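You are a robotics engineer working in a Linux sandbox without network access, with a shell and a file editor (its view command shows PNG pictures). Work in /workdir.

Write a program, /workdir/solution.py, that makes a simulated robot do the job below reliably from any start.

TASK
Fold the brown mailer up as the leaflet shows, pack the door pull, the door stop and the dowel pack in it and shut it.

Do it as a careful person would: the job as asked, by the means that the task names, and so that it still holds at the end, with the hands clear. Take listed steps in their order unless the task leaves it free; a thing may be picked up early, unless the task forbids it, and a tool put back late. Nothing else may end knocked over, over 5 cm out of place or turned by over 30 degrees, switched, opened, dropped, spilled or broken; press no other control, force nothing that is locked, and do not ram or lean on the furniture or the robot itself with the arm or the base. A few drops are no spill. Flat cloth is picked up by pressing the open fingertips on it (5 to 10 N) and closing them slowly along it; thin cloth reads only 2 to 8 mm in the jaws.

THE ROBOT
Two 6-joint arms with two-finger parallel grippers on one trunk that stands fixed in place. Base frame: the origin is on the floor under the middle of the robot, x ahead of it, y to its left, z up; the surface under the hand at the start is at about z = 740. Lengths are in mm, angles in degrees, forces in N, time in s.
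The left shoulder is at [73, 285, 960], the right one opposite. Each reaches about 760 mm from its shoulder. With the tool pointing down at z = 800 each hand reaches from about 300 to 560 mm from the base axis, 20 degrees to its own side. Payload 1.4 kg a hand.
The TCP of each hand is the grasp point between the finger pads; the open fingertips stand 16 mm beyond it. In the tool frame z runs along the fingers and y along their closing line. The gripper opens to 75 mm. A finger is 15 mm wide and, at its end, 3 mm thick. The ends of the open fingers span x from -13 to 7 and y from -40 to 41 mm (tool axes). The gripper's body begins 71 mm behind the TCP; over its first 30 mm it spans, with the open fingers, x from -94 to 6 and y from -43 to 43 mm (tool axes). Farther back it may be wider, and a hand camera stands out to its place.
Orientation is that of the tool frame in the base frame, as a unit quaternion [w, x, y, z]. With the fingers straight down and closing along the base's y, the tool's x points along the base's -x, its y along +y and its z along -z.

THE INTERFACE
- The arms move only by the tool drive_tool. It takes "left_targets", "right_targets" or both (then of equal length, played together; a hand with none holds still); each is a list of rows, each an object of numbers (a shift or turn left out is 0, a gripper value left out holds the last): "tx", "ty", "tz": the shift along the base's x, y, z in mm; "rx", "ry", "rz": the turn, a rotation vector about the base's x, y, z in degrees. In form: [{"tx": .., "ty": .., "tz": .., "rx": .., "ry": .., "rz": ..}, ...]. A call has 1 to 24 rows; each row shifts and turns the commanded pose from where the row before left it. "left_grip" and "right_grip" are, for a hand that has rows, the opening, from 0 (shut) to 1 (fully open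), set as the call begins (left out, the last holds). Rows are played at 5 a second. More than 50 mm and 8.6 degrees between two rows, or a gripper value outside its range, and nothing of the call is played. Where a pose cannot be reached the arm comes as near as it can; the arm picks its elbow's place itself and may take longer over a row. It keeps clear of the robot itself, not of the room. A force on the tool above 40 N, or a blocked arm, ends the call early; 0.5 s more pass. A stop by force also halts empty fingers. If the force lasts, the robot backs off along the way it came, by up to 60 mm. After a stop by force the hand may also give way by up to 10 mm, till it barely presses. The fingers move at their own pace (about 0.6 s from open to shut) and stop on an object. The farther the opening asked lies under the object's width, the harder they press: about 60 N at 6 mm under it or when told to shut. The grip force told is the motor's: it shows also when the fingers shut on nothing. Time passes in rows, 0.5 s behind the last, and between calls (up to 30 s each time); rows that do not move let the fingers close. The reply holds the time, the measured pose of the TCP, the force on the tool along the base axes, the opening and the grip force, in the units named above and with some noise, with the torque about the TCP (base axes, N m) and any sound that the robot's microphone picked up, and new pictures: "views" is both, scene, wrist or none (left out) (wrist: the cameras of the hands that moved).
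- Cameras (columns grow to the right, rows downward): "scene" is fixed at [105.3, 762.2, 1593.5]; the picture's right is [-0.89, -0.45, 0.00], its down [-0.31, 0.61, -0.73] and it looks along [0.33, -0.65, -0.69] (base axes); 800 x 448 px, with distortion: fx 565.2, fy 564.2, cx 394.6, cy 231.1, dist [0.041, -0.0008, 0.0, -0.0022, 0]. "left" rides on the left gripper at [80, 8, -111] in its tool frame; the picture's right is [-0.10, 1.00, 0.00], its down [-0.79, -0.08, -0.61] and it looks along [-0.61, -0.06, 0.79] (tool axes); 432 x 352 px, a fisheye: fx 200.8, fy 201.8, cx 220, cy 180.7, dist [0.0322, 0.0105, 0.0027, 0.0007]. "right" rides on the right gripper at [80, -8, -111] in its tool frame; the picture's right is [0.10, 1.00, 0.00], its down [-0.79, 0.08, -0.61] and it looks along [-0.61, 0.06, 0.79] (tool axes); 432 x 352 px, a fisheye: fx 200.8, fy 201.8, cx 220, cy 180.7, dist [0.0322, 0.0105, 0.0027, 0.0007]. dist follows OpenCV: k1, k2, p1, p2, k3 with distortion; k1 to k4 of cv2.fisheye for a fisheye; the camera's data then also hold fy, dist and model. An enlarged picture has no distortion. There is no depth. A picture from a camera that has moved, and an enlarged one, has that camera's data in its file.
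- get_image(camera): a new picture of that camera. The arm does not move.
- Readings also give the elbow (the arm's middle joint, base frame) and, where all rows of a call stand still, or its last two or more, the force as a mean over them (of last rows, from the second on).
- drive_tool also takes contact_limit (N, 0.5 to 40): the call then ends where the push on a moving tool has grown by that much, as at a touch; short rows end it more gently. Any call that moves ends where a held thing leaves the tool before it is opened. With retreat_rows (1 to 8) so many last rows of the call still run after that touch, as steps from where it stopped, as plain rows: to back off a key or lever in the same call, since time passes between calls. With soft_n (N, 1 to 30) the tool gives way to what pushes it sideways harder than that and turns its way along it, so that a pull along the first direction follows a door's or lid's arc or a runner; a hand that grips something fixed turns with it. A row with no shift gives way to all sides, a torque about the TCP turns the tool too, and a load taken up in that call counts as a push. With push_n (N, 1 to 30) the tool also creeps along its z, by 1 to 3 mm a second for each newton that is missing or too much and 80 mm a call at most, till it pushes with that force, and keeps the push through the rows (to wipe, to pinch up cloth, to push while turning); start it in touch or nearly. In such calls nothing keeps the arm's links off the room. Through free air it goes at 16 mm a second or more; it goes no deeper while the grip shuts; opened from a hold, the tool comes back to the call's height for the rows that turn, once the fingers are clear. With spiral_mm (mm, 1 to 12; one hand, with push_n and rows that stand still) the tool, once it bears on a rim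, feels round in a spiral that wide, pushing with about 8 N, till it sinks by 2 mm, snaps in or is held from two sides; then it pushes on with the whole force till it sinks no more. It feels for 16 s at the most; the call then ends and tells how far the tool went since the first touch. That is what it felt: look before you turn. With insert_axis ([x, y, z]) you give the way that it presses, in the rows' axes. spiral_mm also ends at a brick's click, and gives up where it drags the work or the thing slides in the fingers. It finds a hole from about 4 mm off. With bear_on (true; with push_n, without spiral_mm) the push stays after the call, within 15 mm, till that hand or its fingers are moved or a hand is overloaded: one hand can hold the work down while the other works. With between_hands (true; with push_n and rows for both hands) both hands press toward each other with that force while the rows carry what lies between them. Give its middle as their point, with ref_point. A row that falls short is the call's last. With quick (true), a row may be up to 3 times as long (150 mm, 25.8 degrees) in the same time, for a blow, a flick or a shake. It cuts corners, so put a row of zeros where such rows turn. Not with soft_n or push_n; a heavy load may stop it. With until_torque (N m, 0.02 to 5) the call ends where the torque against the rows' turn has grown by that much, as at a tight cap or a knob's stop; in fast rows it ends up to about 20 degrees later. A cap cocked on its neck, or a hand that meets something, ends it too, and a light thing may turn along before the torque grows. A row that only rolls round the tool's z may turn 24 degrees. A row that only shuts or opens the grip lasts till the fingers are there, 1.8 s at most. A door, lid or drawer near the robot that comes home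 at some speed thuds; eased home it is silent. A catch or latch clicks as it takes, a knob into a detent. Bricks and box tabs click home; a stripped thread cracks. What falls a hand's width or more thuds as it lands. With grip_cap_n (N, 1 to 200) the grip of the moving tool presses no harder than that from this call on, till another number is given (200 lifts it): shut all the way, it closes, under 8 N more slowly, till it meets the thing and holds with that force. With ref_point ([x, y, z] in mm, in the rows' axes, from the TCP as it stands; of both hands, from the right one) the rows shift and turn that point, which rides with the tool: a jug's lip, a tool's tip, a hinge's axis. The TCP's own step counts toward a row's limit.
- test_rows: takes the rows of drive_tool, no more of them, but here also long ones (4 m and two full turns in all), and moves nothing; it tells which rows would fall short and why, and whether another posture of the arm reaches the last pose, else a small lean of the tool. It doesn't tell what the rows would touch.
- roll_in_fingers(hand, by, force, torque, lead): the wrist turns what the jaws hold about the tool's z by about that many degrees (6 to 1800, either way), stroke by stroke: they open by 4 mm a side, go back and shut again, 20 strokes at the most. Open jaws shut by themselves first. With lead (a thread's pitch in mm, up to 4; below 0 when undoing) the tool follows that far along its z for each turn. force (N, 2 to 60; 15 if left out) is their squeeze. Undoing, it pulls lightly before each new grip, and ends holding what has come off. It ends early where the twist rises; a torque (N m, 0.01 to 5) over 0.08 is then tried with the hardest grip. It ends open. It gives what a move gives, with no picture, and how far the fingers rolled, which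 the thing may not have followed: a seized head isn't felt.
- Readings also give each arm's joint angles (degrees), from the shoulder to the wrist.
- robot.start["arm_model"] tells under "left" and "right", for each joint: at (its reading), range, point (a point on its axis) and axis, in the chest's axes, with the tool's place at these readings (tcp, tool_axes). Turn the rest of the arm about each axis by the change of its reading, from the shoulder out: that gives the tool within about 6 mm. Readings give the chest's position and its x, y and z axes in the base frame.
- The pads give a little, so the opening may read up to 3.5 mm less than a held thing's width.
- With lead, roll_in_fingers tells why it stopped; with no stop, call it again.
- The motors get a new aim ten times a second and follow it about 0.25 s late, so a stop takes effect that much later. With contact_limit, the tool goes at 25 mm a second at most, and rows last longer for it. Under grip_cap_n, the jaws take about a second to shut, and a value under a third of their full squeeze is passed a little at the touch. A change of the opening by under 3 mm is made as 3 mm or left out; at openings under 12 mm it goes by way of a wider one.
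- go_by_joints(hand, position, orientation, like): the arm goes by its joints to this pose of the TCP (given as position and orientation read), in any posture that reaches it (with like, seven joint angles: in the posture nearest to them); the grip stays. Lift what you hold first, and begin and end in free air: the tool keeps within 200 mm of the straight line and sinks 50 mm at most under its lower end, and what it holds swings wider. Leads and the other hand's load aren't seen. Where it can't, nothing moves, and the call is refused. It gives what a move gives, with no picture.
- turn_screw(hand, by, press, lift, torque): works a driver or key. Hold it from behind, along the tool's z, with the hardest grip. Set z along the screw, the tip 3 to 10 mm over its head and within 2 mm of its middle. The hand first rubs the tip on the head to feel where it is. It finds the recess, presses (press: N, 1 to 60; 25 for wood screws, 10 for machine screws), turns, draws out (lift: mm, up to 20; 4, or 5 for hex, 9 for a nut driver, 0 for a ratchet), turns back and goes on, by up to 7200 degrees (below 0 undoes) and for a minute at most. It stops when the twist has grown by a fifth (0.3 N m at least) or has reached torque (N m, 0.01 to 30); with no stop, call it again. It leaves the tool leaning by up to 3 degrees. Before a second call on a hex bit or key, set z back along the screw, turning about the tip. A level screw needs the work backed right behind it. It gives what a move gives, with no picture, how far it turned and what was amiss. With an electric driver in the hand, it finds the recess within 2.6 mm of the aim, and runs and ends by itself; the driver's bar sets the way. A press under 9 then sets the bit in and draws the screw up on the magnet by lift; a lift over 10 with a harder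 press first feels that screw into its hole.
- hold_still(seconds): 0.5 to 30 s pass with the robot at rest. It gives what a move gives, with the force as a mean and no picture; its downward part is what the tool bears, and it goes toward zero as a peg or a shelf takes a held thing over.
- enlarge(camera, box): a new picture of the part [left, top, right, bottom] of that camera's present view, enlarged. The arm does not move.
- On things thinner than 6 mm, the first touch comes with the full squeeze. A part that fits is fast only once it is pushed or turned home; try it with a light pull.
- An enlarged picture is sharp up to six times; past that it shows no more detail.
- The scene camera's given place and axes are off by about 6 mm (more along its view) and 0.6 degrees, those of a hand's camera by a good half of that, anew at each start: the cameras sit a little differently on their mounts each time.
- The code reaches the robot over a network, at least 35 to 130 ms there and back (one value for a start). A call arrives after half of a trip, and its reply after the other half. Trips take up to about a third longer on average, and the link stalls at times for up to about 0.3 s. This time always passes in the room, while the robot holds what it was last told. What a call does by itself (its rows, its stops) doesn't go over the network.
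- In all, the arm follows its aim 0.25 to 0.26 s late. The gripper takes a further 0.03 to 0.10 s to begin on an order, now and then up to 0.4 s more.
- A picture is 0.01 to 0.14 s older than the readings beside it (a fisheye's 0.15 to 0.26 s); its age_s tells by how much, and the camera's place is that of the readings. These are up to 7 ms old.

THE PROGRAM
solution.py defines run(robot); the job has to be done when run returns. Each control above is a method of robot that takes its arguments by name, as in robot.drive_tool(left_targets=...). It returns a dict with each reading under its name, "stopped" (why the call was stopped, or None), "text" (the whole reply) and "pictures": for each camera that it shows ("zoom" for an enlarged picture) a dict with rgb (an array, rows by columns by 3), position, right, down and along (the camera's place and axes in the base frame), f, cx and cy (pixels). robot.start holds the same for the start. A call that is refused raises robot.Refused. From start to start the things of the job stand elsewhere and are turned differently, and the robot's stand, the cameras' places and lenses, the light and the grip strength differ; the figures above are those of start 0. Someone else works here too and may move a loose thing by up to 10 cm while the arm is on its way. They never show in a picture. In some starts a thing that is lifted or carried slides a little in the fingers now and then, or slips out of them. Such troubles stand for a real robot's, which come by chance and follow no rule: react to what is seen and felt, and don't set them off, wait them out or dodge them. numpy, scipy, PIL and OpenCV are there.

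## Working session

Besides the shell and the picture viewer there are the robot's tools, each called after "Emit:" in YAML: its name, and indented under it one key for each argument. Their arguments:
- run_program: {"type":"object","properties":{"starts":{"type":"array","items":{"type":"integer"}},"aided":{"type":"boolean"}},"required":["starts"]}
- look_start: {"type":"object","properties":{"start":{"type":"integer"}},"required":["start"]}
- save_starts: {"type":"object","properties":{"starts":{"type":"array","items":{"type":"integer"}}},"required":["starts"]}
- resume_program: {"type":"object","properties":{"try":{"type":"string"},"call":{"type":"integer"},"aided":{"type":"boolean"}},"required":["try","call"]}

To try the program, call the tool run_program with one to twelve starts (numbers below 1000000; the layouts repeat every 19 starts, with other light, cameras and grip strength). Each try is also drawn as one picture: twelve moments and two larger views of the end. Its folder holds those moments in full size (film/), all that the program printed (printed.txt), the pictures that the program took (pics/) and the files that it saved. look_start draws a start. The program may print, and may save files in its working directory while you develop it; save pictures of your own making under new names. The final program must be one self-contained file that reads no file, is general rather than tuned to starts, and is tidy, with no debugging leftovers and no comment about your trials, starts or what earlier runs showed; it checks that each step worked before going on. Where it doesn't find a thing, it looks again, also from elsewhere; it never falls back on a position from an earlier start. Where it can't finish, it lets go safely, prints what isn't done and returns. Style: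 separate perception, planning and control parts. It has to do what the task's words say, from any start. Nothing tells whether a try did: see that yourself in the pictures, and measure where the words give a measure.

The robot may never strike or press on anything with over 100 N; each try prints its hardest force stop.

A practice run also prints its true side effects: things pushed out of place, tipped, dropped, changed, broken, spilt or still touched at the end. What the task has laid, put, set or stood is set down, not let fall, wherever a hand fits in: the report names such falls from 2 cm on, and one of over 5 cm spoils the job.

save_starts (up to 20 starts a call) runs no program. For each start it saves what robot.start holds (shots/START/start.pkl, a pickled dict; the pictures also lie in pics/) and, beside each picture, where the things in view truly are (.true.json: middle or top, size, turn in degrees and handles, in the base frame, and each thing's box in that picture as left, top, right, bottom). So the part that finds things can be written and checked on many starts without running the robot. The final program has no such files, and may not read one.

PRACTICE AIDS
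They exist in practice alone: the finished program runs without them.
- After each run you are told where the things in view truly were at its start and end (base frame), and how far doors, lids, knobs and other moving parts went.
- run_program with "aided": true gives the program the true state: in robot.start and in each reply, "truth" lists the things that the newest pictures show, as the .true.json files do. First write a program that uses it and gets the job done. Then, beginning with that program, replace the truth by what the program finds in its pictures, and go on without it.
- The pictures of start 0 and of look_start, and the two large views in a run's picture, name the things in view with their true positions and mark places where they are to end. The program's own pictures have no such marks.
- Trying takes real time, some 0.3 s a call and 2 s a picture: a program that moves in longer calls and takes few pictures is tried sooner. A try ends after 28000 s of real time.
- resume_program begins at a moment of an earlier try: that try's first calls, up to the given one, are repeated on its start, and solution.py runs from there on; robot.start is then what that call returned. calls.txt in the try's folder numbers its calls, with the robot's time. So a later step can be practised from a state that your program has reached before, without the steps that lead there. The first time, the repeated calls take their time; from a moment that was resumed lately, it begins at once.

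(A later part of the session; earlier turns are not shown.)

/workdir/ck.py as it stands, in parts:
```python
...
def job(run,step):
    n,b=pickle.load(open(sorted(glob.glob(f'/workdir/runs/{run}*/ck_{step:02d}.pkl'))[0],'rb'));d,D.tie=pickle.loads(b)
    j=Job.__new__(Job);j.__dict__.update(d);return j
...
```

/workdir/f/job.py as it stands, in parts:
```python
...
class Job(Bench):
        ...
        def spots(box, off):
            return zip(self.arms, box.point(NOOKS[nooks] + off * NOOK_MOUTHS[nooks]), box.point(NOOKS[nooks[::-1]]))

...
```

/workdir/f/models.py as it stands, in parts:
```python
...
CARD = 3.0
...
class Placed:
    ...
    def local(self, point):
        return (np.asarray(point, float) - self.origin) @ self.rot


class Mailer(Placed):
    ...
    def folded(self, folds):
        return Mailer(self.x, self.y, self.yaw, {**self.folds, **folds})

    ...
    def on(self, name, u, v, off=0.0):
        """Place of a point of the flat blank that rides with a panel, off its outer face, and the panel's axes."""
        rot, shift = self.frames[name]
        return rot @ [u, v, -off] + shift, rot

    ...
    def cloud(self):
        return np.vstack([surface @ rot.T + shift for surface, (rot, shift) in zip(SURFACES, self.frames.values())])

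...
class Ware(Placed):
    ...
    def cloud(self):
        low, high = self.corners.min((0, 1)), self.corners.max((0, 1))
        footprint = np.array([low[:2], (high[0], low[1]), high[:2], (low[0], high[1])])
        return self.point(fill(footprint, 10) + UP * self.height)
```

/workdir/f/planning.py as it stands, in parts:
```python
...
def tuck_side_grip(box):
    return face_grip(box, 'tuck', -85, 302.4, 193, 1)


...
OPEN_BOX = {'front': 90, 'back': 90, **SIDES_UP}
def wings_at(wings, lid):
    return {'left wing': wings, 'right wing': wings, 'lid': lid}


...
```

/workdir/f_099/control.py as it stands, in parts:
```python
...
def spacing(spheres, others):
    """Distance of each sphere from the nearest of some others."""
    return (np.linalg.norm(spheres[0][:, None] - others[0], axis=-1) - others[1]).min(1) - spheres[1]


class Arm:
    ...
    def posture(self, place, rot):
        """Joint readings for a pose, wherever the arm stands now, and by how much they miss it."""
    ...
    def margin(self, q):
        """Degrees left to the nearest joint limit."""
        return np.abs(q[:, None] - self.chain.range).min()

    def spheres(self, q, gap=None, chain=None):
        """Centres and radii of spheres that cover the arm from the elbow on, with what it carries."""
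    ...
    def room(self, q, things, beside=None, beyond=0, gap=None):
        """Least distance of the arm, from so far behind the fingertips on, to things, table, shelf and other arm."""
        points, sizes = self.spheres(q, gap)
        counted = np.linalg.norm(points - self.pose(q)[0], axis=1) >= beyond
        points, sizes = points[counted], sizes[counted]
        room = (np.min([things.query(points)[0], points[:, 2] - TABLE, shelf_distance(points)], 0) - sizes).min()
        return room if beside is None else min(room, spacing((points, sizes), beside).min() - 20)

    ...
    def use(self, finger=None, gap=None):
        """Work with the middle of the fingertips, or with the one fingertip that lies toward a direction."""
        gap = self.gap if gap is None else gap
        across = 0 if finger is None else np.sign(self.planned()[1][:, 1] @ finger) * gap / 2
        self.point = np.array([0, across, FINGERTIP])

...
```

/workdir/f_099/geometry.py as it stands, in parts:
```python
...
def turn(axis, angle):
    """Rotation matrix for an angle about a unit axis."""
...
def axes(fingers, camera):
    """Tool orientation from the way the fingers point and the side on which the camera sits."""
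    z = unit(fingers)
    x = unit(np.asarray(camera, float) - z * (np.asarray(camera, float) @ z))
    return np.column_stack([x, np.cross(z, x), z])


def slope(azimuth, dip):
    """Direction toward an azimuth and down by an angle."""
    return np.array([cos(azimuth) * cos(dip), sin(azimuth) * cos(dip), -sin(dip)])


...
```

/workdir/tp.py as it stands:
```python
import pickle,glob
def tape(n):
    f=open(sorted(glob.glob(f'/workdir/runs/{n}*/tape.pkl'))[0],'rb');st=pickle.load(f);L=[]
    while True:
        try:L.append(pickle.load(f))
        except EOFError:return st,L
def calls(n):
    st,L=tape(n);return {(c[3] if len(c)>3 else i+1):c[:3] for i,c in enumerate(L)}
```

```bash
cd /workdir && sed -n 1,135p f/models.py && sed -n '/^def slope/,/^def blend/p' f/geometry.py && sed -n 1,56p f/job.py
```

```text
from geometry import *


def mailer_panels():
    """Outline, hinge and parent of each panel, in the plane of the flat blank: u across, v toward the lid."""
    panels = {}

    def add(name, parent, pivot, axis, outline):
        panels[name] = dict(parent=parent, pivot=np.array([*pivot, 0.0]), axis=np.array([*axis, 0.0]),
                            outline=np.array(outline, float))

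    def both(half):
        return half + [(-u, v) for u, v in half[::-1]]

    add('base', None, (0, 64), (-1, 0), both([(108.3, -64), (108.3, 64)]))
    add('front', 'base', (0, -64), (-1, 0),
        both([(0.1, -126), (6, -127.5), (10, -132), (11, -136.5), (105.3, -136.5), (105.3, -64)]))
    add('back', 'base', (0, 64), (1, 0), both([(105.3, 64), (105.3, 137)]))
    add('lid', 'back', (0, 137), (1, 0), both([(97.3, 137), (97.3, 261.4)]))
    add('tuck', 'lid', (0, 261.4), (1, 0),
        both([(93, 261.4), (93, 306), (91.3, 314.4), (86.6, 321.6), (79.4, 326.3), (71, 328)]))
    flaps = [
        ('front ear', 'front', 105,
         [(105, -135), (140, -132.5), (165, -119.3), (165, -71), (161, -67.3), (105, -67.3)]),
        ('back ear', 'back', 105, [(105, 67.3), (161, 67.3), (165, 71), (165, 119.3), (140, 132.5), (105, 135)]),
        ('outer', 'base', 108.3, [(108.3, -65.2), (181.3, -65.2), (181.3, 65.2), (108.3, 65.2)]),
        ('top', 'outer', 181.3, [(181.3, -61.3), (188.1, -61.2), (188.1, 61.2), (181.3, 61.3)]),
        ('inner', 'top', 188.1, [(188.1, -61.2), (259.7, -58.2), (259.7, 58.2), (188.1, 61.2)]),
        ('wing', 'lid', 97.1, [(97.1, 139), (107, 140), (118, 144), (129, 151), (141, 162), (152, 175.5),
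                               (162, 191), (162, 231), (97.1, 254)])]
    for side, s in (('right', 1), ('left', -1)):
        for name, parent, u, outline in flaps:
            parent = parent if parent in panels else f'{side} {parent}'
            add(f'{side} {name}', parent, (s * u, 0), (0, -s), [(s * a, b) for a, b in outline][::s])
    return panels


def inside(outline, points):
    """Which points lie in a polygon."""
    x, y = points[..., 0, None], points[..., 1, None]
    a, b = outline, np.roll(outline, -1, 0)
    lean = (b[:, 0] - a[:, 0]) / (b[:, 1] - a[:, 1] + 1e-12)
    return (((a[:, 1] > y) != (b[:, 1] > y)) & (x < a[:, 0] + lean * (y - a[:, 1]))).sum(-1) % 2 == 1


def fill(outline, step):
    """Points that cover a polygon and its rim."""
    low, high = outline.min(0), outline.max(0)
    grid = np.stack(np.meshgrid(*[np.arange(a + step / 2, b, step) for a, b in zip(low, high)]), -1).reshape(-1, 2)
    rim = [np.linspace(a, b, 1 + int(np.linalg.norm(b - a) / step), endpoint=False)
           for a, b in zip(outline, np.roll(outline, -1, 0))]
    points = np.vstack([grid[inside(outline, grid)], *rim])
    return np.c_[points, np.zeros(len(points))]


def rim_samples():
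    """Points along the rim of every panel: the panel's number, the point and the way out of the panel."""
    samples = []
    for number, panel in enumerate(PANELS.values()):
        for a, b in zip(panel['outline'], np.roll(panel['outline'], -1, 0)):
            count = round(np.linalg.norm(b - a) / 6.5)
            samples += [(number, [*(a + (i + 0.5) / count * (b - a)), 0], unit([b[1] - a[1], a[0] - b[0], 0]))
                        for i in range(count)]
    return [np.array(column) for column in zip(*samples)]


def panel_raster():
    """The number of the panel at each square millimetre of the blank, or -1."""
    raster = np.full((2 * RASTER, 2 * RASTER), -1, np.int8)
    for number, panel in enumerate(PANELS.values()):
        cv2.fillPoly(raster, [np.round(panel['outline'][:, ::-1] + RASTER).astype(np.int32)], number)
    return raster


def panel_at(points):
    i, j = np.moveaxis(np.clip(np.round(points[..., :2]) + RASTER, 0, 2 * RASTER - 1).astype(int), -1, 0)
    return PANEL_RASTER[i, j]


CARD = 3.0
RASTER = 340
PANELS = mailer_panels()
PANEL_RASTER = panel_raster()
SURFACES = [fill(panel['outline'], 9) for panel in PANELS.values()]
RIM_PANEL, RIM_POINT, RIM_OUT = rim_samples()
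BLANK_RIM = (panel_at(RIM_POINT + 2 * RIM_OUT) < 0) & (panel_at(RIM_POINT + 5 * RIM_OUT) < 0)


class Placed:
    """Something that lies level, at a place and a yaw."""

    def __init__(self, x, y, yaw, floor=TABLE):
        self.x, self.y, self.yaw = x, y, yaw
        self.rot = turn(UP, yaw)
        self.origin = np.array([x, y, floor])

    def point(self, local):
        return self.origin + np.asarray(local, float) @ self.rot.T

    def local(self, point):
        return (np.asarray(point, float) - self.origin) @ self.rot


class Mailer(Placed):
    """Where the mailer lies and how far each crease is folded; the base's own angle tips it up at the front."""

    def __init__(self, x, y, yaw, folds=None):
        super().__init__(x, y, yaw)
        self.folds = {**dict.fromkeys(PANELS, 0.0), **(folds or {})}

    def folded(self, folds):
        return Mailer(self.x, self.y, self.yaw, {**self.folds, **folds})

    def at(self, x, y, yaw):
        return Mailer(x, y, yaw, self.folds)

    def toward(self, goal, part):
        """The state that lies part of the way from this one to another."""
        folds = {name: angle + part * (goal.folds[name] - angle) for name, angle in self.folds.items()}
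        x, y, _ = self.origin + part * (goal.origin - self.origin)
        return Mailer(x, y, self.yaw + part * wrap(goal.yaw - self.yaw), folds)

    def apart(self, other):
        """How far the rim of the base lies from that of another."""
        return np.linalg.norm(self.origin - other.origin) + 2 * abs(wrap(self.yaw - other.yaw))

    @cached_property
    def frames(self):
        """Rotation and shift that take each panel's mid-plane from the flat blank into the room."""
        frames = {}
        for name, panel in PANELS.items():
            rot, shift = frames.get(panel['parent'], (self.rot, self.origin + UP * CARD / 2))
            fold = turn(panel['axis'], self.folds[name])
            frames[name] = rot @ fold, shift + rot @ (panel['pivot'] - fold @ panel['pivot'])
        return frames
def slope(azimuth, dip):
    """Direction toward an azimuth and down by an angle."""
    return np.array([cos(azimuth) * cos(dip), sin(azimuth) * cos(dip), -sin(dip)])


def leaning(azimuth, tilt=0, roll=0):
    """Tool orientation with the fingers tilted from straight down toward an azimuth."""
    return turn(UP, azimuth) @ turn((0, 1, 0), -tilt) @ np.diag([-1.0, 1, -1]) @ turn(UP, roll)


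class Chain:
    """Kinematics of one arm."""
    JOINTS = [0, 1, 3, 4, 5, 6]
    STRETCHED = np.array([[180], [180], [158], [180], [180], [180]])

    def __init__(self, model, chest=(0, 0, 960.0)):
        self.at = np.array(model['at'])[self.JOINTS]
        self.range = np.minimum(np.array(model['range'])[self.JOINTS], self.STRETCHED)
        self.points = np.array(model['point'])[self.JOINTS] + chest
        self.axes = np.array([unit(model['axis'][j]) for j in self.JOINTS])
        self.tcp = np.array(model['tcp']) + chest
        self.rot = Rotation.from_matrix(np.array(model['tool_axes']).T).as_matrix()

    def corrected(self, errors):
        """This chain with offsets in its six joints and a tilt of its mount."""
        chain, tilt, foot = copy.copy(self), from_rotvec(errors[6:9]), self.points[0]
        chain.at = self.at - errors[:6]
        chain.points, chain.tcp = foot + (self.points - foot) @ tilt.T, foot + tilt @ (self.tcp - foot)
        chain.axes, chain.rot = self.axes @ tilt.T, tilt @ self.rot
        return chain

    def links(self, q):
        """TCP, tool axes, and a point and the direction of each joint axis."""
        rot, shift, points, directions = np.eye(3), np.zeros(3), [], []
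        for point, axis, angle in zip(self.points, self.axes, q - self.at):
            points.append(rot @ point + shift)
            directions.append(rot @ axis)
            step = turn(axis, angle)
            shift = shift + rot @ (point - step @ point)
            rot = rot @ step
        return rot @ self.tcp + shift, rot @ self.rot, np.array(points), np.array(directions)

    def pose(self, q):
        return self.links(q)[:2]

    def solve(self, tcp, rot, q, steps=60):
        """Joint angles for a pose, sought from q, and by how much they miss it."""
        low, high = self.range.T
        best, damping = None, 100.0
        for _ in range(steps):
            p, r, points, directions = self.links(q)
            error = np.r_[tcp - p, 200 * np.radians(to_rotvec(rot @ r.T))]
            miss = np.linalg.norm(error)
            if best is None or miss < best[1]:
                best = q, miss, error, np.c_[np.cross(directions, p - points), 200 * directions].T
                damping = max(100.0, damping / 3)
            else:
                damping *= 6
            q, miss, error, jac = best
            if miss < 0.05 or damping > 1e7:
                break
            push = jac.T @ error
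            jac = jac * ~(((q <= low) & (push < 0)) | ((q >= high) & (push > 0)))
            step = np.degrees(jac.T @ np.linalg.solve(jac @ jac.T + damping * np.eye(6), error))
            q = np.clip(q + step * 25 / max(25, np.abs(step).max()), low, high)
        return best[:2]
from bench import *

TRIES = 4


class Job(Bench):
    """The steps of the job; each looks at how things stand, does what is missing and checks the outcome."""

    def __init__(self, robot):
        super().__init__(robot)
        self.layout = self.holder = self.stop_side = None

    def steps(self):
        """What is to be done, how, and the panels that are worked on."""
        left, right = self.arms
        steps = [('find the mailer', self.calibrate, []), ('look over the table', self.look_round, [])]
        steps += [(f'move the {name} out of the way', partial(self.clear_away, name), []) for name in WARES]
        steps += [('slide the mailer into reach', self.slide_blank, []),
                  ('lift the front wall', partial(self.lift_wall, 'front'), ['front']),
                  ('lift the back wall', partial(self.lift_wall, 'back'), ['back', 'base+back']),
                  ('fold the back wall up', self.fold_back_wall, ['back', 'base+back']),
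                  ('fold the front wall up', self.fold_front_wall, ['front'])]
        steps += [(f'fold the {arm.name} {wall} ear in', partial(self.fold_ear, arm, wall), [f'{arm.name} {wall} ear'])
                  for arm in (right, left) for wall in ('back', 'front')]
        for arm in (left, right):
            panels = [f'{arm.name} {panel}' for panel in ('outer', 'top', 'inner')]
            steps += [(f'roll the {arm.name} side wall over and click it home', partial(self.fold_side, arm), panels)]
        steps += [(f'pack the {name}', partial(self.pack, name), []) for name in WARES]
        return steps + [('shut the lid', self.close_box, ['lid', 'tuck', 'left wing', 'right wing'])]

    def attempt(self, step, panels):
        """Try a step a few times; gives what went wrong in the end, or None."""
        for _ in range(TRIES):
            try:
                return step()
            except Exception as setback:
                trouble = str(setback)
                self.recover(panels)
        return trouble

    def recover(self, panels):
        """Free both hands and forget what was believed about the mailer's looser parts."""
        for arm in self.arms:
            arm.cancel()
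        arms = sorted(self.arms, key=lambda arm: arm is self.holder)
        self.holder = None
        for move, arm in product((self.back_away, self.rest), arms):
            try:
                move(arm)
            except Setback:
                arm.cancel()
        if self.box:
            self.expect(shift=25)
            self.doubt({**dict.fromkeys(self.loose(), 25), **dict.fromkeys(panels, 90)})

    def look_round(self):
```

```bash
cd /workdir && sed -n 1,25p f/planning.py && sed -n 96,171p f/planning.py && cat x2.py && cat devf.py && cat mk.py && sed -n '/^    def hold_wall/,/^    def fold_ear/p' f/job.py
```

```text
from control import *


def hand(azimuth, dip, roll=0):
    """Tool orientation with the fingers toward an azimuth and down by an angle."""
    return leaning(azimuth, 90 - dip, roll)


def blend(keys, at):
    """Tool orientation between keys of (parameter, orientation)."""
    marks = [key[0] for key in keys]
    return Slerp(marks, Rotation.from_matrix([key[1] for key in keys]))(np.clip(at, marks[0], marks[-1])).as_matrix()


def eased(count):
    """Parts of a way, from just after its start to its end, that begin and end gently."""
    return (1 - cos(180 * np.arange(1, count + 1) / count)) / 2


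def riding(pose, frame, goal):
    """Where a pose comes to if it rides along from one frame (rotation, shift) to another."""
    rot = goal[0] @ frame[0].T
    return goal[1] + rot @ (pose[0] - frame[1]), rot @ pose[1]




def base_hold(box, wall, above=0):
    """Where the other hand holds the base down while a wall is pushed up."""
    spot, rot = ((-37, -37), hand(68, 44, -101)) if wall == 'back' else ((38, 26), hand(165, 76, -15))
    place, base = box.on('base', *spot, -CARD / 2 - above)
    return place, base @ rot


def face_grip(box, panel, u, v, angle, side):
    """Fingers on both faces of a panel: they come from outside at an angle to u, the camera lies on that side."""
    place, rot = box.on(panel, u, v)
    return place, axes(-rot @ [cos(angle), sin(angle), 0], side * rot @ [sin(angle), -cos(angle), 0])


def wall_grip(box, arm, way=None):
    """A grip on the front wall; a way of (u, lean, camera side) gives another than the one that the work needs."""
    u, lean, side = way or (-55 * arm.side, -38 * arm.side, arm.side)
    return face_grip(box, 'front', u, -112, lean - 90, side)


def wing_grip(box, arm):
    return face_grip(box, f'{arm.name} wing', -143 * arm.side, 222, 90 + 43 * arm.side, -arm.side)


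def tuck_end_grip(box):
    return face_grip(box, 'tuck', 42, 307.4, 62, 1)


def tuck_side_grip(box):
    return face_grip(box, 'tuck', -85, 302.4, 193, 1)


def back_ear_grip(box, arm):
    dip = np.interp(box.folds['back'], [57, 91], [66, 48])
    place, rot = box.on(f'{arm.name} back ear', -148 * arm.side, 108)
    normal, fingers = rot[:, 2], box.rot @ slope(90, dip)
    fingers = unit(fingers - normal * (fingers @ normal))
    camera = np.cross(normal, fingers)
    return place, axes(fingers, camera * np.sign(camera @ box.rot @ slope(-90, 90 - dip)))


def lid_touch(box, u, reach, off):
    """Shut fingertips on the back of the lid, so far from its hinge; also gives the way into the lid."""
    place, rot = box.on('lid', u, 137 + reach, off)
    return place, box.rot @ hand(104, 62, 10), rot[:, 2]


def roll_tool(half, dip):
    """The hand that rolls a side over: it points inward and down, a little toward the back."""
    return half.tool(axes(slope(180, dip) * cos(20) + V * sin(20), -V))


def top_press(half, v, height):
    return half.at(104, v, height), half.tool(axes(slope(90, 70), U))


ROLL_V = -15
ROLL_PATH = [(205, 55, 30, 0, 0, 0), (191, 79, 30, 55, 0, 0), (149, 102, 30, 55, -0.5, 0.5),
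             (135, 106, 30, 44, -0.6, 0.3), (122, 104, 30, 44, -0.8, 0), (104, 103, 35, 44, -1, 0),
             (90, 95, 50, 44, -1, -1), (80, 84, 70, 44, 0, -2), (74, 66, 85, 44, 0.5, -2.5),
             (72, 48, 95, 44, 1.5, -2), (76, 30, 102, 44, 2, -1.5), (84, 16, 107, 44, 2.5, -1)]
TUCK_PATH = [(79, 0, 0, 3), (62, 22, 2.5, 3), (55, 50, 3, 3.5), (52, 82, 3, 3.5), (50.5, 100, 3, 3.5),
             (49.5, 108, 3, 3.5), (48.5, 116, 3, 3.5), (57, 114, 1.5, 3), (65, 112, 1, 3)]


def tuck_path(box):
    """Rows of (lid, tuck, pull, hold) from how the two stand now till the tuck is behind the front wall."""
    lid, tuck = box.folds['lid'], box.folds['tuck']
    return np.array([(lid, tuck, 0, 3), *(key for key in TUCK_PATH if key[1] > min(tuck, 85) + 10)])


def tuck_inside(box):
    """A free tuck springs well open; only the front wall keeps it near a right angle."""
    return box.folds['tuck'] > 78

wrapm(Job,'carry_by_tuck',before=lambda s:(scene('pre-tuck'),wares()) and 0,after=lambda s,*a:(scene('carried'),wares()))
wrapm(Job,'press_lid',before=lambda s:(scene('pre-press'),wares()) and 0)
def _st(s):
    if _sys._getframe(2).f_code.co_name=='fold_tuck':
        D.k=getattr(D,'k',0)+1
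        if D.k%20 in (1,3,9,13,16,17,18,19,0):
            scene('tuck %d'%D.k);b=truebox()[0]
            if b:say('    L',b.local(D.job.left.pose()[0]),'grip',b.local(b.on('tuck',-85,302.4)[0]),'tip',b.local(b.on('tuck',0,328)[0]),'R',b.local(D.job.right.pose()[0]))
wrapm(Arm,'stiffen',before=_st)
import pickle as _pk, sys as _sys, types as _types, traceback as _tb, time as _time
np.set_printoptions(precision=1,suppress=True,linewidth=200)
_m=_types.ModuleType('sol');_sys.modules['sol']=_m
for _k,_v in list(globals().items()):
    if isinstance(_v,(type,_types.FunctionType)) and getattr(_v,'__module__',None)==Job.__module__ and _v is not Job:
        _v.__module__='sol';setattr(_m,_k,_v)
Job.__module__='sol';_m.Job=Job
D=_types.SimpleNamespace(n=0,t=0,tie=None,truth=[],job=None)
def say(*a):
    with open('dbg.txt','a') as f: print(f'[{D.n}]',*[round(float(x),1) if isinstance(x,float) else x for x in a],file=f)
def pname(n): return n.replace('brown mailer ','').replace(' wall top',' top').replace(' wall','').replace('lid wing','wing').replace('tuck flap','tuck')
def short(n): return n.replace('left ','L').replace('right ','R').replace('front ear','fe').replace('back ear','be').replace('outer','o').replace('inner','i').replace('top','t').replace('wing','w')
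class Tape:
    def __init__(s,robot):
        s.r=robot;s.Refused=robot.Refused;s.f=open('tape.pkl','wb');s.start=robot.start;_pk.dump(s.start,s.f)
    def __getattr__(s,name):
        def call(**k):
            try:r=dict(getattr(s.r,name)(**k))
            except s.Refused as e:r=str(e)
            D.n+=1;_pk.dump((name,k,r,D.n),s.f);s.f.flush()
            if isinstance(r,str):
                say('REFUSED',name,r[:200]);raise s.Refused(r)
            D.t=r.get('t',D.t)
            if r.get('pictures'):D.truth=r.get('truth',[])
            if r.get('stopped') or 'short' in r['text']:say('STOP',r.get('stopped'),[l[:200] for l in r['text'].split('\n') if 'short' in l])
            for l in r['text'].split('\n'):
                if 'heard' in l: say('SOUND',l[:150])
            return r
        return call
def cal(p): return D.tie[1].point(D.tie[0].local(p))
def truebox():
    T=D.truth;F={pname(t['name']):t['now'] for t in T if 'now' in t}
    for t in T:
        if t['name']=='brown mailer' and D.tie:
            p=cal(t['centre']);return Mailer(p[0],p[1],t['yaw']+D.tie[1].yaw-D.tie[0].yaw,F),F,t
    return None,F,None
def truth(tag=''):
    b,F,t=truebox()
    say(tag,'TRUE',b and f'{b.x:.0f} {b.y:.0f} {wrap(b.yaw):.1f} tilt {t["tilt"]}',' '.join(f'{short(k)}={v:.0f}' for k,v in sorted(F.items()) if abs(v)>1.5))
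def wares():
    b=truebox()[0]
    for t in D.truth:
        if t['name'] in WARES and D.tie:
            p=cal(t['centre']);say('   true',t['name'],p,'yaw',t['yaw'],'tilt',t['tilt'],*(['in box',b.local(p),wrap(t['yaw']+D.tie[1].yaw-D.tie[0].yaw-b.yaw)] if b and np.abs(b.local(p)[:2]).max()<110 else []))
def scene(tag=''):
    D.job.robot.get_image(camera='scene');truth(tag)
def show(a,tag=''):
    p,R=a.pose();p0,R0=a.planned();b=D.job.box;say(tag,a.name[0],'tip',b.local(p),'err',(p-p0)@b.rot,to_rotvec(R@R0.T)@b.rot,'gap',a.gap)
def wrapm(cls,name,after=None,before=None):
    old=getattr(cls,name)
    def new(s,*a,**k):
        x=before and before(s,*a,**k)
        r=old(s,*a,**k)
        after and after(s,r,x,*a,**k)
        return r
    setattr(cls,name,new)
def _tie(s,*a):
    t=[t for t in D.truth if t['name']=='brown mailer']
    if not t and 'truth' in s.robot.start: s.robot.get_image(camera='scene');t=[t for t in D.truth if t['name']=='brown mailer']
    if t: D.tie=Mailer(*t[0]['centre'][:2],t[0]['yaw']),s.box;say('tie',s.box.origin-D.tie[0].origin,wrap(s.box.yaw-D.tie[0].yaw))
wrapm(Job,'calibrate',_tie)
_fit=MailerFit.__init__
def _fit2(s,*a,**k):_fit(s,*a,**k);D.fits.append(s.quality)
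MailerFit.__init__=_fit2;D.fits=[]
def _abs0(s,view):
    D.fits=[]
    with open(f'ab_{D.n:04d}.pkl','wb') as f:_pk.dump((s.box,[_lean(v) for v in [*s.views[-2:],view]],{**dict.fromkeys(s.loose(),7),**s.doubts},s.shift,truebox()[:2]),f)
def _lean(v):
    v=copy.copy(v)
    for k in('logs','yellowness','redness','brightness'):v.__dict__.pop(k,None)
    return v
def _abs(s,ok,x,view):
    b,F,t=truebox();e=s.box
    txt=' '.join(f'{short(k)}={e.folds[k]:.0f}'+(f'({F[k]:.0f})' if k in F else '') for k in PANELS if k not in s.locked and (abs(e.folds[k])>4 or abs(F.get(k,0))>4) or k in F and abs(F[k]-e.folds[k])>6)
    say('see' if ok else 'NOT SEEN',*[f'{short(k)}/{s.lead_of.get(k,-1):.0f}' for k,v in s.doubts.items() if v>=20],'q',' '.join(f'{q:.2f}' for q in D.fits),f'{e.x:.0f} {e.y:.0f} {wrap(e.yaw):.0f}',*(['d',b.local(e.origin)[:2],wrap(e.yaw-b.yaw)] if b else []),txt)
wrapm(Job,'absorb',_abs,_abs0)
_cand=Job.candidates
def _cand2(s,views,name,near=None):
    r=_cand(s,views,name,near)
    if _sys._getframe(1).f_code.co_name=='take':say('hover:');_ware(s,r[0] if r else None,0)
    return r
Job.candidates=_cand2
def _ware(s,w,x,*a):
    if not w:return say('ware not seen')
    t=[t for t in D.truth if t['name']==w.name]
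    say('ware',w.name,f'{w.x:.0f} {w.y:.0f} {wrap(w.yaw):.0f} lie {w.lie}',*(['d',w.local(cal(t[0]['centre']))[:2],wrap(w.yaw-t[0]['yaw']-D.tie[1].yaw+D.tie[0].yaw)] if t and D.tie else []))
wrapm(Job,'close_look',_ware)
def _ins(s,w,x,*a):
    _ware(s,w,x)
    if w:c=s.box.local(w.point(w.corners)).reshape(-1,3);say('  inside: u',c[:,0].min(),c[:,0].max(),'v',c[:,1].min(),c[:,1].max())
wrapm(Job,'look_inside',_ins)
wrapm(Job,'transfer',before=lambda s,arm,ware,way:say('transfer',arm.name,ware.name,f'cost {way.cost:.0f}',*([f'end {way.end} tilt {way.tilt} lean {way.lean} put {way.put_lean} to {way.goal.x:.0f} {way.goal.y:.0f} {wrap(way.goal.yaw):.0f}'] if way.cost<1e9 else [])))
wrapm(Job,'look_round',lambda s,*a:say('spots',' '.join(f'{short(k)}({b.x:.0f},{b.y:.0f},{b.yaw:.0f})' for k,b in s.layout.spots.items()),'table',s.table.low,s.table.high,{k:(round(w.x),round(w.y)) for k,w in s.wares.items()}))
def _rec(s,panels):
    e=_sys.exc_info()[1]
    if e:
        say('SETBACK',e,[f'{f.name}:{f.lineno}' for f in _tb.extract_tb(e.__traceback__)][1:-1]);[show(a) for a in s.arms if s.box];scene();wares()
        D.setbacks+=1
        if D.setbacks>MAXSET: raise SystemExit
def _rel(s,*a,**k):
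    if _sys._getframe(2).f_code.co_name=='press_lid':show(s,'lid press')
wrapm(Arm,'relax',before=_rel)
wrapm(Job,'recover',before=_rec);D.setbacks=0;MAXSET=7
_attempt=Job.attempt
def _att(s,step,panels):
    i=D.i;D.i+=1
    if i<D.first:return None
    if i>UNTIL: raise SystemExit
    r,s.robot=s.robot,None
    s.views=[_lean(v) for v in s.views]
    with open(f'ck_{i:02d}.pkl','wb') as f:_pk.dump((D.n,_pk.dumps((s.__dict__,D.tie))),f)
    s.robot=r
    say(f'== {i} {D.names[i]}  t={D.t:.0f} cpu={_time.process_time()-D.cpu:.0f}')
    out=_attempt(s,step,panels)
    if 'pack' in D.names[i] or 'shut' in D.names[i]: scene();wares()
    say('done',*[f'{a.name[0]}drift' for a in s.arms if a.adrift]) if any(a.adrift for a in s.arms) else 0
    return out
Job.attempt=_att
_init=Job.__init__
def _init2(s,robot):
    _init(s,robot);D.job=s;D.i=D.first=0;D.cpu=_time.process_time()
    if RESUME:
        D.n,b=_pk.load(open(RESUME,'rb'));d,D.tie=_pk.loads(b);D.first=int(RESUME[-6:-4])
        d['robot']=robot
        for a,new in zip(d['arms'],s.arms):
            for k,v in new.__dict__.items():a.__dict__.setdefault(k,v)
        s.__dict__.update(d)
    D.names=[x[0] for x in s.steps()]
Job.__init__=_init2
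_run=run
def run(robot):
    r=Tape(robot)
    if RESUME: r.start=_pk.load(open(RESUME.rsplit('/',1)[0]+'/tape.pkl','rb'));r.f.seek(0);r.f.truncate();_pk.dump(r.start,r.f)
    try:_run(r);say(f'END t={D.t:.0f}')
    except SystemExit: say('cut short')
    except Exception: say('CRASH',_tb.format_exc()[-1200:])
"build: python3 mk.py [final] [RUN:STEP] [until=N] [extra.py]"
import sys,re,glob,pickle
args=sys.argv[1:]
out=''
for f in 'geometry models perception control planning bench job'.split():
    t=open(f'f/{f}.py').read()
    t=re.sub(r'^from \w+ import \*\n+','',t,flags=re.M)
    out+=t.rstrip('\n')+'\n\n\n'
out=out.rstrip('\n')+'\n'
if 'final' not in args:
    res=None;until=99;extra=''
    for a in args:
        if ':' in a:
            r,s=a.split(':');d=glob.glob(f'/workdir/runs/{r}*')[0];res=f'{d}/ck_{int(s):02d}.pkl'
            print('resume',d.split('/')[-1],'call',pickle.load(open(res,'rb'))[0])
        elif a.startswith('until='): until=int(a[6:])
        elif a.endswith('.py'): extra+=open(a).read()
    out+=f'RESUME={res!r}\nUNTIL={until}\n'+open('devf.py').read()+extra
open('solution.py','w').write(out)
compile(out,'solution.py','exec')
    def hold_wall(self, arm, spot):
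        """Have an arm grip the front wall, take the mailer to a spot by it and hold it down there."""
        if self.holder is not arm:
            self.let_go_of_wall()
            self.rest(self.other(arm))
            box = self.inspect(arm)
            if sum(hand_shortfalls(box, [(arm, *wall_grip(box, arm), 40)], self.table)) > 12:
                self.bring_back(spot, 10)
            self.grip_wall(arm)
        self.carry_to(spot)
        arm.line(force=-9 * UP, rows=3)
        arm.brace()
        self.go()

    def bring_back(self, spot, tolerance):
        """If the mailer is off a spot, take it there by whatever grip on the front wall is within reach."""
        goal = self.layout.spots[spot].folded(self.box.folds)
        if self.box.apart(goal) > tolerance:
            self.grip_wall(*fetching_grip(self.box, goal, self.arms, self.table))
            self.carry_to(spot)
            self.let_go_of_wall()
            self.rest(*self.arms)
            self.inspect(self.right)

    def grip_wall(self, arm, way=None):
        self.rest(self.other(arm))
        self.approach(arm, *wall_grip(self.inspect(arm), arm, way), 40)
        arm.line(*wall_grip(self.glance(arm), arm, way), speed=60)
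        self.go(still=1)
        self.holder = arm
        self.nip([arm], FIRM)

    def carry_to(self, spot):
        goal = self.layout.spots[spot].folded({**self.box.folds, 'front': 90 if self.locked else 86})
        self.holder.relax(2)
        self.lead({self.holder: 'front'}, goal, 4 + int(self.box.apart(goal) / 8))
        self.settle(self.holder)

    def let_go_of_wall(self):
        if self.holder:
            arm, self.holder = self.holder, None
            self.release(arm, 40, 60)
            self.go()
            self.expect()

    def fold_ear(self, arm, wall):
```

```bash
cd /workdir && sed -n 136,160p f/models.py && sed -n 64,70p f/geometry.py && cat ck.py && cat t_tk.py && sh g.sh 102_start20 19 220 | head -60
```

```text
    @cached_property
    def stacked(self):
        return [np.array(column) for column in zip(*self.frames.values())]

    def on(self, name, u, v, off=0.0):
        """Place of a point of the flat blank that rides with a panel, off its outer face, and the panel's axes."""
        rot, shift = self.frames[name]
        return rot @ [u, v, -off] + shift, rot

    def carried(self, numbers, points):
        """Places of points of the flat blank that ride with the panels of these numbers."""
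        rots, shifts = self.stacked
        return np.einsum('nij,nj->ni', rots[numbers], points) + shifts[numbers]

    def faces(self):
        return [panel['outline'] @ rot.T[:2] + shift
                for panel, (rot, shift) in zip(PANELS.values(), self.frames.values())]

    def cloud(self):
        return np.vstack([surface @ rot.T + shift for surface, (rot, shift) in zip(SURFACES, self.frames.values())])

    def cast(self, eye, points):
        """Distance from an eye to the first panel on its way to each point, or infinity, and that panel's number."""
        rots, shifts = self.stacked
def axes(fingers, camera):
    """Tool orientation from the way the fingers point and the side on which the camera sits."""
    z = unit(fingers)
    x = unit(np.asarray(camera, float) - z * (np.asarray(camera, float) @ z))
    return np.column_stack([x, np.cross(z, x), z])


"load a checkpoint offline"
import sys,glob,pickle,types
g={'__name__':'x'};exec(compile(open('/workdir/solution.py').read(),'s','exec'),g);globals().update({k:v for k,v in g.items() if k!='__name__'})
def job(run,step):
    n,b=pickle.load(open(sorted(glob.glob(f'/workdir/runs/{run}*/ck_{step:02d}.pkl'))[0],'rb'));d,D.tie=pickle.loads(b)
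    j=Job.__new__(Job);j.__dict__.update(d);return j
from tp import calls
def view_at(j,L,n):
    m=n
    while 'left_position' not in L[m][2]:m-=1
    for a in j.arms:a.read(L[m][2]);a.sense=np.zeros(6);a.played()
    name=L[n][1]['camera'];a=getattr(j,name);D.truth=L[n][2].get('truth',[])
    return j.cameras[a].view(L[n][2]['pictures'][name],j.other(a))
import sys,numpy as np
from ck import *
np.set_printoptions(precision=1,suppress=True,linewidth=200)
from tp import calls
run=sys.argv[1];a,b=int(sys.argv[2]),int(sys.argv[3])
j=job(run,19);L=calls(run)
import sol
box=sol.Mailer(*map(float,sys.argv[4:7]))
for n in range(a,b+1):
    name,k,r=L[n]
    if isinstance(r,str) or 'left_position' not in r:continue
    s=f'{n} '
    for arm in j.arms:
        arm.read(r);arm.use();p,R=arm.pose(arm.reading)
        Rl=box.rot.T@R
        s+=f" {arm.name[0]}[{len(k.get(arm.name+'_targets',[]))}] {box.local(p)} F{np.array(r[arm.name+'_wrist_force'])@box.rot} gap {arm.gap}"
        if arm.side==1: s+=f" ang {np.degrees(np.arctan2(Rl[2,0],Rl[1,0])):.0f}"
    print(s)
[439] == 19 shut the lid  t=1031 cpu=21
[441] see lid/124 q 0.95 435 23 -86 d [-2.1 -1.4] -0.1 Lw=-5(-1)
[445] see lid/203 q 0.93 435 23 -86 d [-1.4 -1.4] -0.2 Lw=-4(-1)
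[456] pre-tuck TRUE 528 14 -86.0 tilt 0 back=91 front=90 Li=90 Lo=90 Lt=90 Lw=90 lid=39 Ro=90 Rt=90 Rw=88
[456]    true door pull [502.9  21.7 751. ] yaw 91.0 tilt 0 in box [ -9.3 -24.5  11. ] 178.0
[456]    true door stop [542.6  39.4 751. ] yaw -101.0 tilt 0 in box [-24.2  16.3  11. ] -14.0
[456]    true dowel pack [567.9 -31.1 751. ] yaw -86.0 tilt 0 in box [48.  36.5 11. ] 1.0
[458] see q 0.95 529 15 -86 d [-0.7  0.5] 0.1 lid=41(39) Rw=93(88) Lw=89(90)
[466] carried TRUE 583 -175 -69.0 tilt 0 back=91 front=90 Li=90 Lt=90 Lw=89 lid=73 Ri=89 Ro=90 Rt=90 Rw=89 tuck=5
[466]    true door pull [ 555.5 -176.4  751. ] yaw 109.0 tilt 0 in box [ -8.3 -25.7  11. ] 179.0
[466]    true door stop [ 588.  -146.8  752. ] yaw -83.0 tilt 0 in box [-24.3  15.2  12. ] -13.0
[466]    true dowel pack [ 633.1 -206.   752. ] yaw -68.0 tilt 0 in box [47.2 36.  12. ] 2.0
[478] tuck 1 TRUE 582 -176 -68.0 tilt 0 back=91 front=90 Li=90 Lo=90 Lt=90 Lw=89 lid=74 Ri=89 Rt=90 Rw=89 tuck=3
[478]     L [-82.4 -93.  114.4] grip [-85.  -97.7 114.4] tip [  -0.  -122.8  119.5] R [-9.  31.3 87.2]
[481] tuck 3 TRUE 580 -172 -69.0 tilt 1 back=91 front=90 Li=90 Lo=90 Lt=90 Lw=89 lid=66 Ri=89 Rt=90 Rw=89 tuck=14
[481]     L [-79.3 -86.4 134.3] grip [-85.  -92.1 130.1] tip [  -0.  -117.4  134.4] R [-6.  37.  93.4]
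[488] tuck 9 TRUE 580 -180 -69.0 tilt 0 back=91 front=90 Li=90 Lo=90 Lt=90 Lw=88 lid=52 Ri=89 Rt=90 Rw=88 tuck=79
[488]     L [-83.5 -59.2 126.6] grip [-85.  -67.3 121.5] tip [ -0.  -86.2 104.3] R [-12.6  42.6  97.9]
[493] tuck 13 TRUE 583 -177 -71.0 tilt 0 back=91 front=90 Li=90 Lo=90 Lt=90 Lw=89 lid=56 Ri=89 Rt=90 Rw=89 tuck=93
[493]     L [-83.3 -53.7 112.4] grip [-85.  -62.4 105.9] tip [  0.  -75.1  83.7] R [-12.1  37.8  97.7]
[496] STOP stopped in row 4 (left hand): the arm was blocked; the commanded pose is now the measured one []
[496] SETBACK a move was cut short ['close_box:2721', 'fold_tuck:2814', 'go:1242', 'play:1259']
[496]  l tip [-87.  -48.4 106.8] err [0. 0. 0.] [0. 0. 0.] gap 2.7
[496]  r tip [-15.8  44.4 101.7] err [0. 0. 0.] [0. 0. 0.] gap 0.0
[497]  TRUE 590 -177 -74.0 tilt 3 back=91 front=90 Li=90 Lo=90 Lt=90 Lw=89 lid=58 Ri=89 Rt=90 Rw=89 tuck=98
[497]    true door pull [ 560.5 -176.3  753. ] yaw 103.0 tilt 3 in box [ -8.5 -27.8  13. ] 178.0
[497]    true door stop [ 596.1 -149.6  756. ] yaw -89.0 tilt 3 in box [-24.3  13.7  16. ] -14.0
[497]    true dowel pack [ 636.2 -212.9  757. ] yaw -73.0 tilt 3 in box [47.6 34.9 17. ] 2.0
[504] STOP stopped in row 7 (left hand): the held thing left the tool; the commanded pose is now the measured one []
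[509] NOT SEEN lid/134 tuck/46 Rw/39 Lw/15 q 0.14 0.52 0.52 0.14 582 -180 -70 d [52.3  0.9] 25.0 lid=79(40) tuck=0(56) Rw=93(88) Lw=89(88)
[511] see lid/116 tuck/45 Rw/9 Lw/18 q 0.30 0.74 0.73 0.30 585 -131 -92 d [-0.8  1.1] 0.6 lid=52(41) tuck=25(56) Rw=86(88) Lw=89(88)
[514] see lid/191 tuck/110 Rw/18 Lw/19 q 0.92 585 -131 -92 d [-1.4  1. ] 0.7 lid=43(41) tuck=56(56) Rw=79(88) Lw=89(88)
[517] STOP None ['left hand out of reach, approached as far as the arm can: row 1 (row 1: joint 5, 6 at its end (1 is at the shoulder); short by 15.0 mm and 2.0 degrees)']
[522] SETBACK the fingers missed the card ['close_box:2721', 'fold_tuck:2793', 'nip:2078']
[522]  l tip [-82.5 -59.6 173.7] err [ 2.5 -0.3 12.7] [0.5 1.8 0.8] gap 0.0
[522]  r tip [ 352.6 -324.8  220. ] err [ 0.3 -3.5 -0. ] [-0.3 -0.  -0.5] gap 0.0
[523]  TRUE 581 -140 -90.0 tilt 0 back=91 front=90 Li=90 Lo=90 Lt=90 Lw=88 lid=38 Ri=89 Rt=90 Rw=88 tuck=51
[523]    true door pull [ 551.7 -128.4  751. ] yaw 87.0 tilt 0 in box [-11.5 -29.2  11. ] 178.0
[523]    true door stop [ 593.4 -113.7  751. ] yaw -104.0 tilt 0 in box [-26.2  12.5  11. ] -13.0
[523]    true dowel pack [ 615.8 -188.3  751. ] yaw -89.0 tilt 0 in box [48.4 34.8 11. ] 2.0
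[529] see lid/110 tuck/21 Rw/8 Lw/14 q 0.95 581 -139 -90 d [-0.9  0.4] 0.3 lid=40(38) tuck=48(51) Rw=73(88) Lw=93(88)
[533] see lid/113 tuck/30 Rw/13 Lw/0 q 0.17 0.91 597 -136 -83 d [-1.5 -2.1] 2.0 lid=74(71) tuck=59(60) Rw=98(89) Lw=93(89)
[533] SETBACK the mailer is not where it was ['close_box:2716', 'bring_back:2544', 'grip_wall:2553', 'glance:2057']
[533]  l tip [-644.1 -271.3  220.9] err [ 0.  -1.5  0.9] [ 0.1  2.4 -0. ] gap 0.0
[533]  r tip [ 39.7 -91.3 103.7] err [-2.2 -7.8  0.9] [-1.2  0.6 -0.5] gap 39.9
[534]  TRUE 599 -138 -85.0 tilt 0 back=91 front=90 Lo=90 Lt=90 Lw=89 lid=71 Ri=89 Ro=90 Rt=90 Rw=89 tuck=60
[534]    true door pull [ 568.7 -129.1  751. ] yaw 92.0 tilt 0 in box [-11.1 -29.3  11. ] 178.0
[534]    true door stop [ 609.3 -109.4  751. ] yaw -100.0 tilt 0 in box [-27.2  12.9  11. ] -14.0
[539] see lid/87 tuck/34 Rw/6 Lw/2 q 0.95 600 -135 -84 d [-2.3  0.1] 0.5 lid=59(57) tuck=54(56) Rw=97(89) Lw=103(89)
[541] see lid/163 tuck/87 Rw/10 Lw/14 q 0.93 599 -134 -84 d [-3.9 -0.5] 0.6 lid=59(57) tuck=55(56) Rw=87(89) Lw=102(89)
[551] tuck 16 TRUE 601 -139 -85.0 tilt 0 back=91 front=90 Lo=90 Lt=90 Lw=89 lid=57 Ri=89 Ro=90 Rt=90 Rw=89 tuck=61
[551]     L [-86.2 -77.7 120.7] grip [-85.  -78.4 120.8] tip [   0.  -100.8  108.4] R [-22.4  37.  100.2]
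[553] tuck 17 TRUE 600 -139 -86.0 tilt 0 back=91 front=90 Lo=90 Lt=90 Lw=89 lid=56 Ri=89 Ro=90 Rt=90 Rw=89 tuck=67
[553]     L [-86.8 -74.1 119. ] grip [-85.  -75.9 118.6] tip [  0.  -97.  104.3] R [-25.7  48.1  95. ]
[555] tuck 18 TRUE 596 -140 -86.0 tilt 0 back=91 front=90 Lo=90 Lt=90 Lw=88 lid=50 Ri=89 Ro=90 Rt=90 Rw=88 tuck=81
[555]     L [-87.2 -62.  126.6] grip [-85.  -64.  126.1] tip [ -0.  -83.1 109.1] R [-26.3  50.8  96.6]
[557] tuck 19 TRUE 594 -140 -86.0 tilt 0 back=91 front=90 Lo=90 Lt=90 Lw=88 lid=49 Ri=89 Ro=90 Rt=90 Rw=88 tuck=88
[557]     L [-88.  -55.9 125.7] grip [-85.  -59.8 124.9] tip [  0.  -77.1 106.1] R [-26.3  53.7  95.8]
[559] tuck 20 TRUE 595 -139 -86.0 tilt 0 back=91 front=90 Lo=90 Lt=90 Lw=88 lid=48 Ri=89 Ro=90 Rt=90 Rw=88 tuck=94
[559]     L [-87.4 -51.4 124.5] grip [-85.  -55.2 124. ] tip [  0.  -70.6 103.5] R [-24.2  48.1 123.7]
```

```bash
cd /workdir && cat > t_v.py <<'EOF'
from ck import *
np.set_printoptions(precision=1,suppress=True,linewidth=200)
def straddle(box,depth,lean,cam=1,u=0,side=0):
    front=box.on('tuck',u,261.4+depth,CARD/2)[0]
    lid,frame=box.on('lid',0,137,CARD/2)
    across=box.rot@slope(90,-lean)
    gap=(lid-front)@frame[:,2]/(across@frame[:,2])
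    return front+gap/2*across,turn(across,side)@box.rot@axes(slope(90,90-lean),cam*U),gap
for run in ('102_start20','099_start22','099_start23','099_start24','099_start27','091_start19'):
  try:j=job(run,19)
  except Exception as e:print(run,e);continue
  L,R=j.arms;L.use();R.use()
  spot=j.layout.spots['tuck'];print(run,spot.x,spot.y,spot.yaw)
  for l,t,r,b in ((46,80,40,6),(46,95,42,6),(51,120,40,6),(51,120,40,10),(66,116,40,20)):
    box=spot.folded({**OPEN_BOX,**wings_at(90,l),'tuck':t})
    for cam,side in ((1,0),(-1,0),(1,12),(1,-12)):
        p,rot,gap=straddle(box,r,b,cam,0,side);q,miss=R.posture(p,rot)
        ql=L.posture(*tuck_side_grip(box))[0]
        print('  ',l,t,r,b,cam,side,box.local(p),f'gap {gap:.0f} miss {miss:.1f} margin {R.margin(q):.0f}',q,f'hands {spacing(R.spheres(q,gap,R.stated),L.spheres(ql,3,L.stated)).min():.0f} card {R.room(q,cKDTree(box.cloud()),beyond=30,gap=gap):.0f}')
  if run=='099_start22':break
EOF
python3 t_v.py
```

```text
102_start20 582 -180 -70
   46 80 40 6 1 0 [  0.  -32.4 141.4] gap 53 miss 0.0 margin 13 [ 16.3  49.7  52.6  74.6  90.  -90.8] hands 36 card 7
   46 80 40 6 -1 0 [  0.  -32.4 141.4] gap 53 miss 0.0 margin 10 [ 6.  54.3 44.3 78.5 88.9 78.9] hands 53 card 7
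   46 80 40 6 1 12 [  0.  -32.4 141.4] gap 53 miss 0.0 margin 9 [ 11.7  51.5  48.2  78.8  77.6 -95.6] hands 58 card 7
   46 80 40 6 1 -12 [  0.  -32.4 141.4] gap 53 miss 0.0 margin 16 [ 20.7  50.2  54.6  72.4 102.4 -86.4] hands 13 card 5
   46 95 42 6 1 0 [  0.  -24.9 132.2] gap 57 miss 0.0 margin 13 [ 16.3  52.2  50.1  74.6  90.  -90.8] hands 28 card 2
   46 95 42 6 -1 0 [  0.  -24.9 132.2] gap 57 miss 0.0 margin 9 [ 6.2 57.1 41.  78.9 89.  79.1] hands 37 card 2
   46 95 42 6 1 12 [  0.  -24.9 132.2] gap 57 miss 0.0 margin 9 [ 11.8  54.1  45.4  78.9  77.6 -95.5] hands 51 card 2
   46 95 42 6 1 -12 [  0.  -24.9 132.2] gap 57 miss 0.0 margin 16 [ 20.6  52.8  52.   72.5 102.4 -86.5] hands 8 card 2
   51 120 40 6 1 0 [ -0.  -14.5 116.2] gap 52 miss 0.0 margin 14 [ 16.4  56.1  46.6  74.2  90.  -90.7] hands 24 card 3
   51 120 40 6 -1 0 [ -0.  -14.5 116.2] gap 52 miss 0.0 margin 9 [ 6.4 61.5 36.4 79.2 89.  79.4] hands 33 card 3
   51 120 40 6 1 12 [ -0.  -14.5 116.2] gap 52 miss 0.0 margin 9 [ 11.9  58.1  41.6  78.7  77.6 -95.3] hands 46 card 3
   51 120 40 6 1 -12 [ -0.  -14.5 116.2] gap 52 miss 0.0 margin 16 [ 20.6  56.7  48.3  72.2 102.4 -86.5] hands 4 card 3
   51 120 40 10 1 0 [ -0.  -16.3 117.8] gap 49 miss 0.0 margin 24 [ 16.3  49.4  59.   64.4  89.8 -90.8] hands 25 card 4
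   51 120 40 10 -1 0 [ -0.  -16.3 117.8] gap 49 miss 0.0 margin 20 [ 6.1 53.4 51.9 67.9 88.1 79.1] hands 31 card 4
   51 120 40 10 1 12 [ -0.  -16.3 117.8] gap 49 miss 0.0 margin 20 [ 11.7  50.7  55.5  68.2  77.1 -95.5] hands 46 card 5
   51 120 40 10 1 -12 [ -0.  -16.3 117.8] gap 49 miss 0.0 margin 25 [ 20.6  50.6  59.9  62.8 102.5 -86.5] hands 4 card 4
   66 116 40 20 1 0 [  0.  -24.   94.5] gap 55 miss 0.0 margin 27 [ 16.1  38.9  85.6  38.4  89.3 -90.9] hands 24 card 2
   66 116 40 20 -1 0 [  0.  -24.   94.5] gap 55 miss 0.0 margin 39 [ 5.  41.8 80.5 41.1 85.6 78.7] hands 30 card 2
   66 116 40 20 1 12 [  0.  -24.   94.5] gap 55 miss 0.0 margin 22 [ 11.1  39.3  83.6  41.8  75.7 -95.8] hands 45 card 3
   66 116 40 20 1 -12 [  0.  -24.   94.5] gap 55 miss 0.0 margin 32 [ 20.8  40.9  85.1  37.3 102.9 -86.4] hands 3 card 2
099_start22 582 -180 -70
   46 80 40 6 1 0 [  0.  -32.4 141.4] gap 53 miss 0.0 margin 17 [ 18.2  49.5  52.6  71.   89.8 -91.4] hands 35 card 7
   46 80 40 6 -1 0 [  0.  -32.4 141.4] gap 53 miss 0.0 margin 13 [ 8.  54.2 44.1 75.  88.9 78.4] hands 54 card 7
   46 80 40 6 1 12 [  0.  -32.4 141.4] gap 53 miss 0.0 margin 13 [ 13.6  51.4  48.   75.3  77.5 -96.1] hands 55 card 7
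   46 80 40 6 1 -12 [  0.  -32.4 141.4] gap 53 miss 0.0 margin 19 [ 22.6  50.   54.5  68.8 102.1 -87. ] hands 11 card 5
   46 95 42 6 1 0 [  0.  -24.9 132.2] gap 57 miss 0.0 margin 17 [ 18.3  52.1  50.   71.   89.8 -91.3] hands 25 card 2
   46 95 42 6 -1 0 [  0.  -24.9 132.2] gap 57 miss 0.0 margin 13 [ 8.2 57.1 40.7 75.4 88.9 78.6] hands 36 card 2
   46 95 42 6 1 12 [  0.  -24.9 132.2] gap 57 miss 0.0 margin 13 [ 13.8  54.1  45.2  75.4  77.5 -96. ] hands 50 card 2
   46 95 42 6 1 -12 [  0.  -24.9 132.2] gap 57 miss 0.0 margin 19 [ 22.6  52.6  51.9  68.9 102.1 -87. ] hands 3 card 2
   51 120 40 6 1 0 [ -0.  -14.5 116.2] gap 52 miss 0.0 margin 17 [ 18.3  55.9  46.5  70.6  89.8 -91.3] hands 19 card 3
   51 120 40 6 -1 0 [ -0.  -14.5 116.2] gap 52 miss 0.0 margin 12 [ 8.4 61.5 36.  75.7 89.  78.9] hands 31 card 3
   51 120 40 6 1 12 [ -0.  -14.5 116.2] gap 52 miss 0.0 margin 13 [ 13.9  58.1  41.4  75.2  77.5 -95.9] hands 42 card 3
   51 120 40 6 1 -12 [ -0.  -14.5 116.2] gap 52 miss 0.0 margin 19 [ 22.6  56.6  48.3  68.6 102.1 -87. ] hands -0 card 3
   51 120 40 10 1 0 [ -0.  -16.3 117.8] gap 49 miss 0.0 margin 27 [ 18.3  49.3  59.   60.8  89.6 -91.3] hands 20 card 4
   51 120 40 10 -1 0 [ -0.  -16.3 117.8] gap 49 miss 0.0 margin 24 [ 8.1 53.3 51.7 64.3 88.  78.6] hands 31 card 4
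   51 120 40 10 1 12 [ -0.  -16.3 117.8] gap 49 miss 0.0 margin 22 [ 13.7  50.6  55.5  64.7  77.  -96. ] hands 43 card 5
   51 120 40 10 1 -12 [ -0.  -16.3 117.8] gap 49 miss 0.0 margin 29 [ 22.6  50.4  59.9  59.2 102.2 -87. ] hands 0 card 4
   66 116 40 20 1 0 [  0.  -24.   94.5] gap 55 miss 0.0 margin 27 [ 18.1  38.7  85.6  34.8  89.1 -91.3] hands 20 card 2
   66 116 40 20 -1 0 [  0.  -24.   94.5] gap 55 miss 0.0 margin 40 [ 7.  41.7 80.5 37.4 85.6 78.2] hands 32 card 2
   66 116 40 20 1 12 [  0.  -24.   94.5] gap 55 miss 0.0 margin 22 [ 13.1  39.1  83.6  38.1  75.6 -96.3] hands 43 card 3
   66 116 40 20 1 -12 [  0.  -24.   94.5] gap 55 miss 0.0 margin 31 [ 22.8  40.7  85.1  33.6 102.6 -86.8] hands -0 card 2
```

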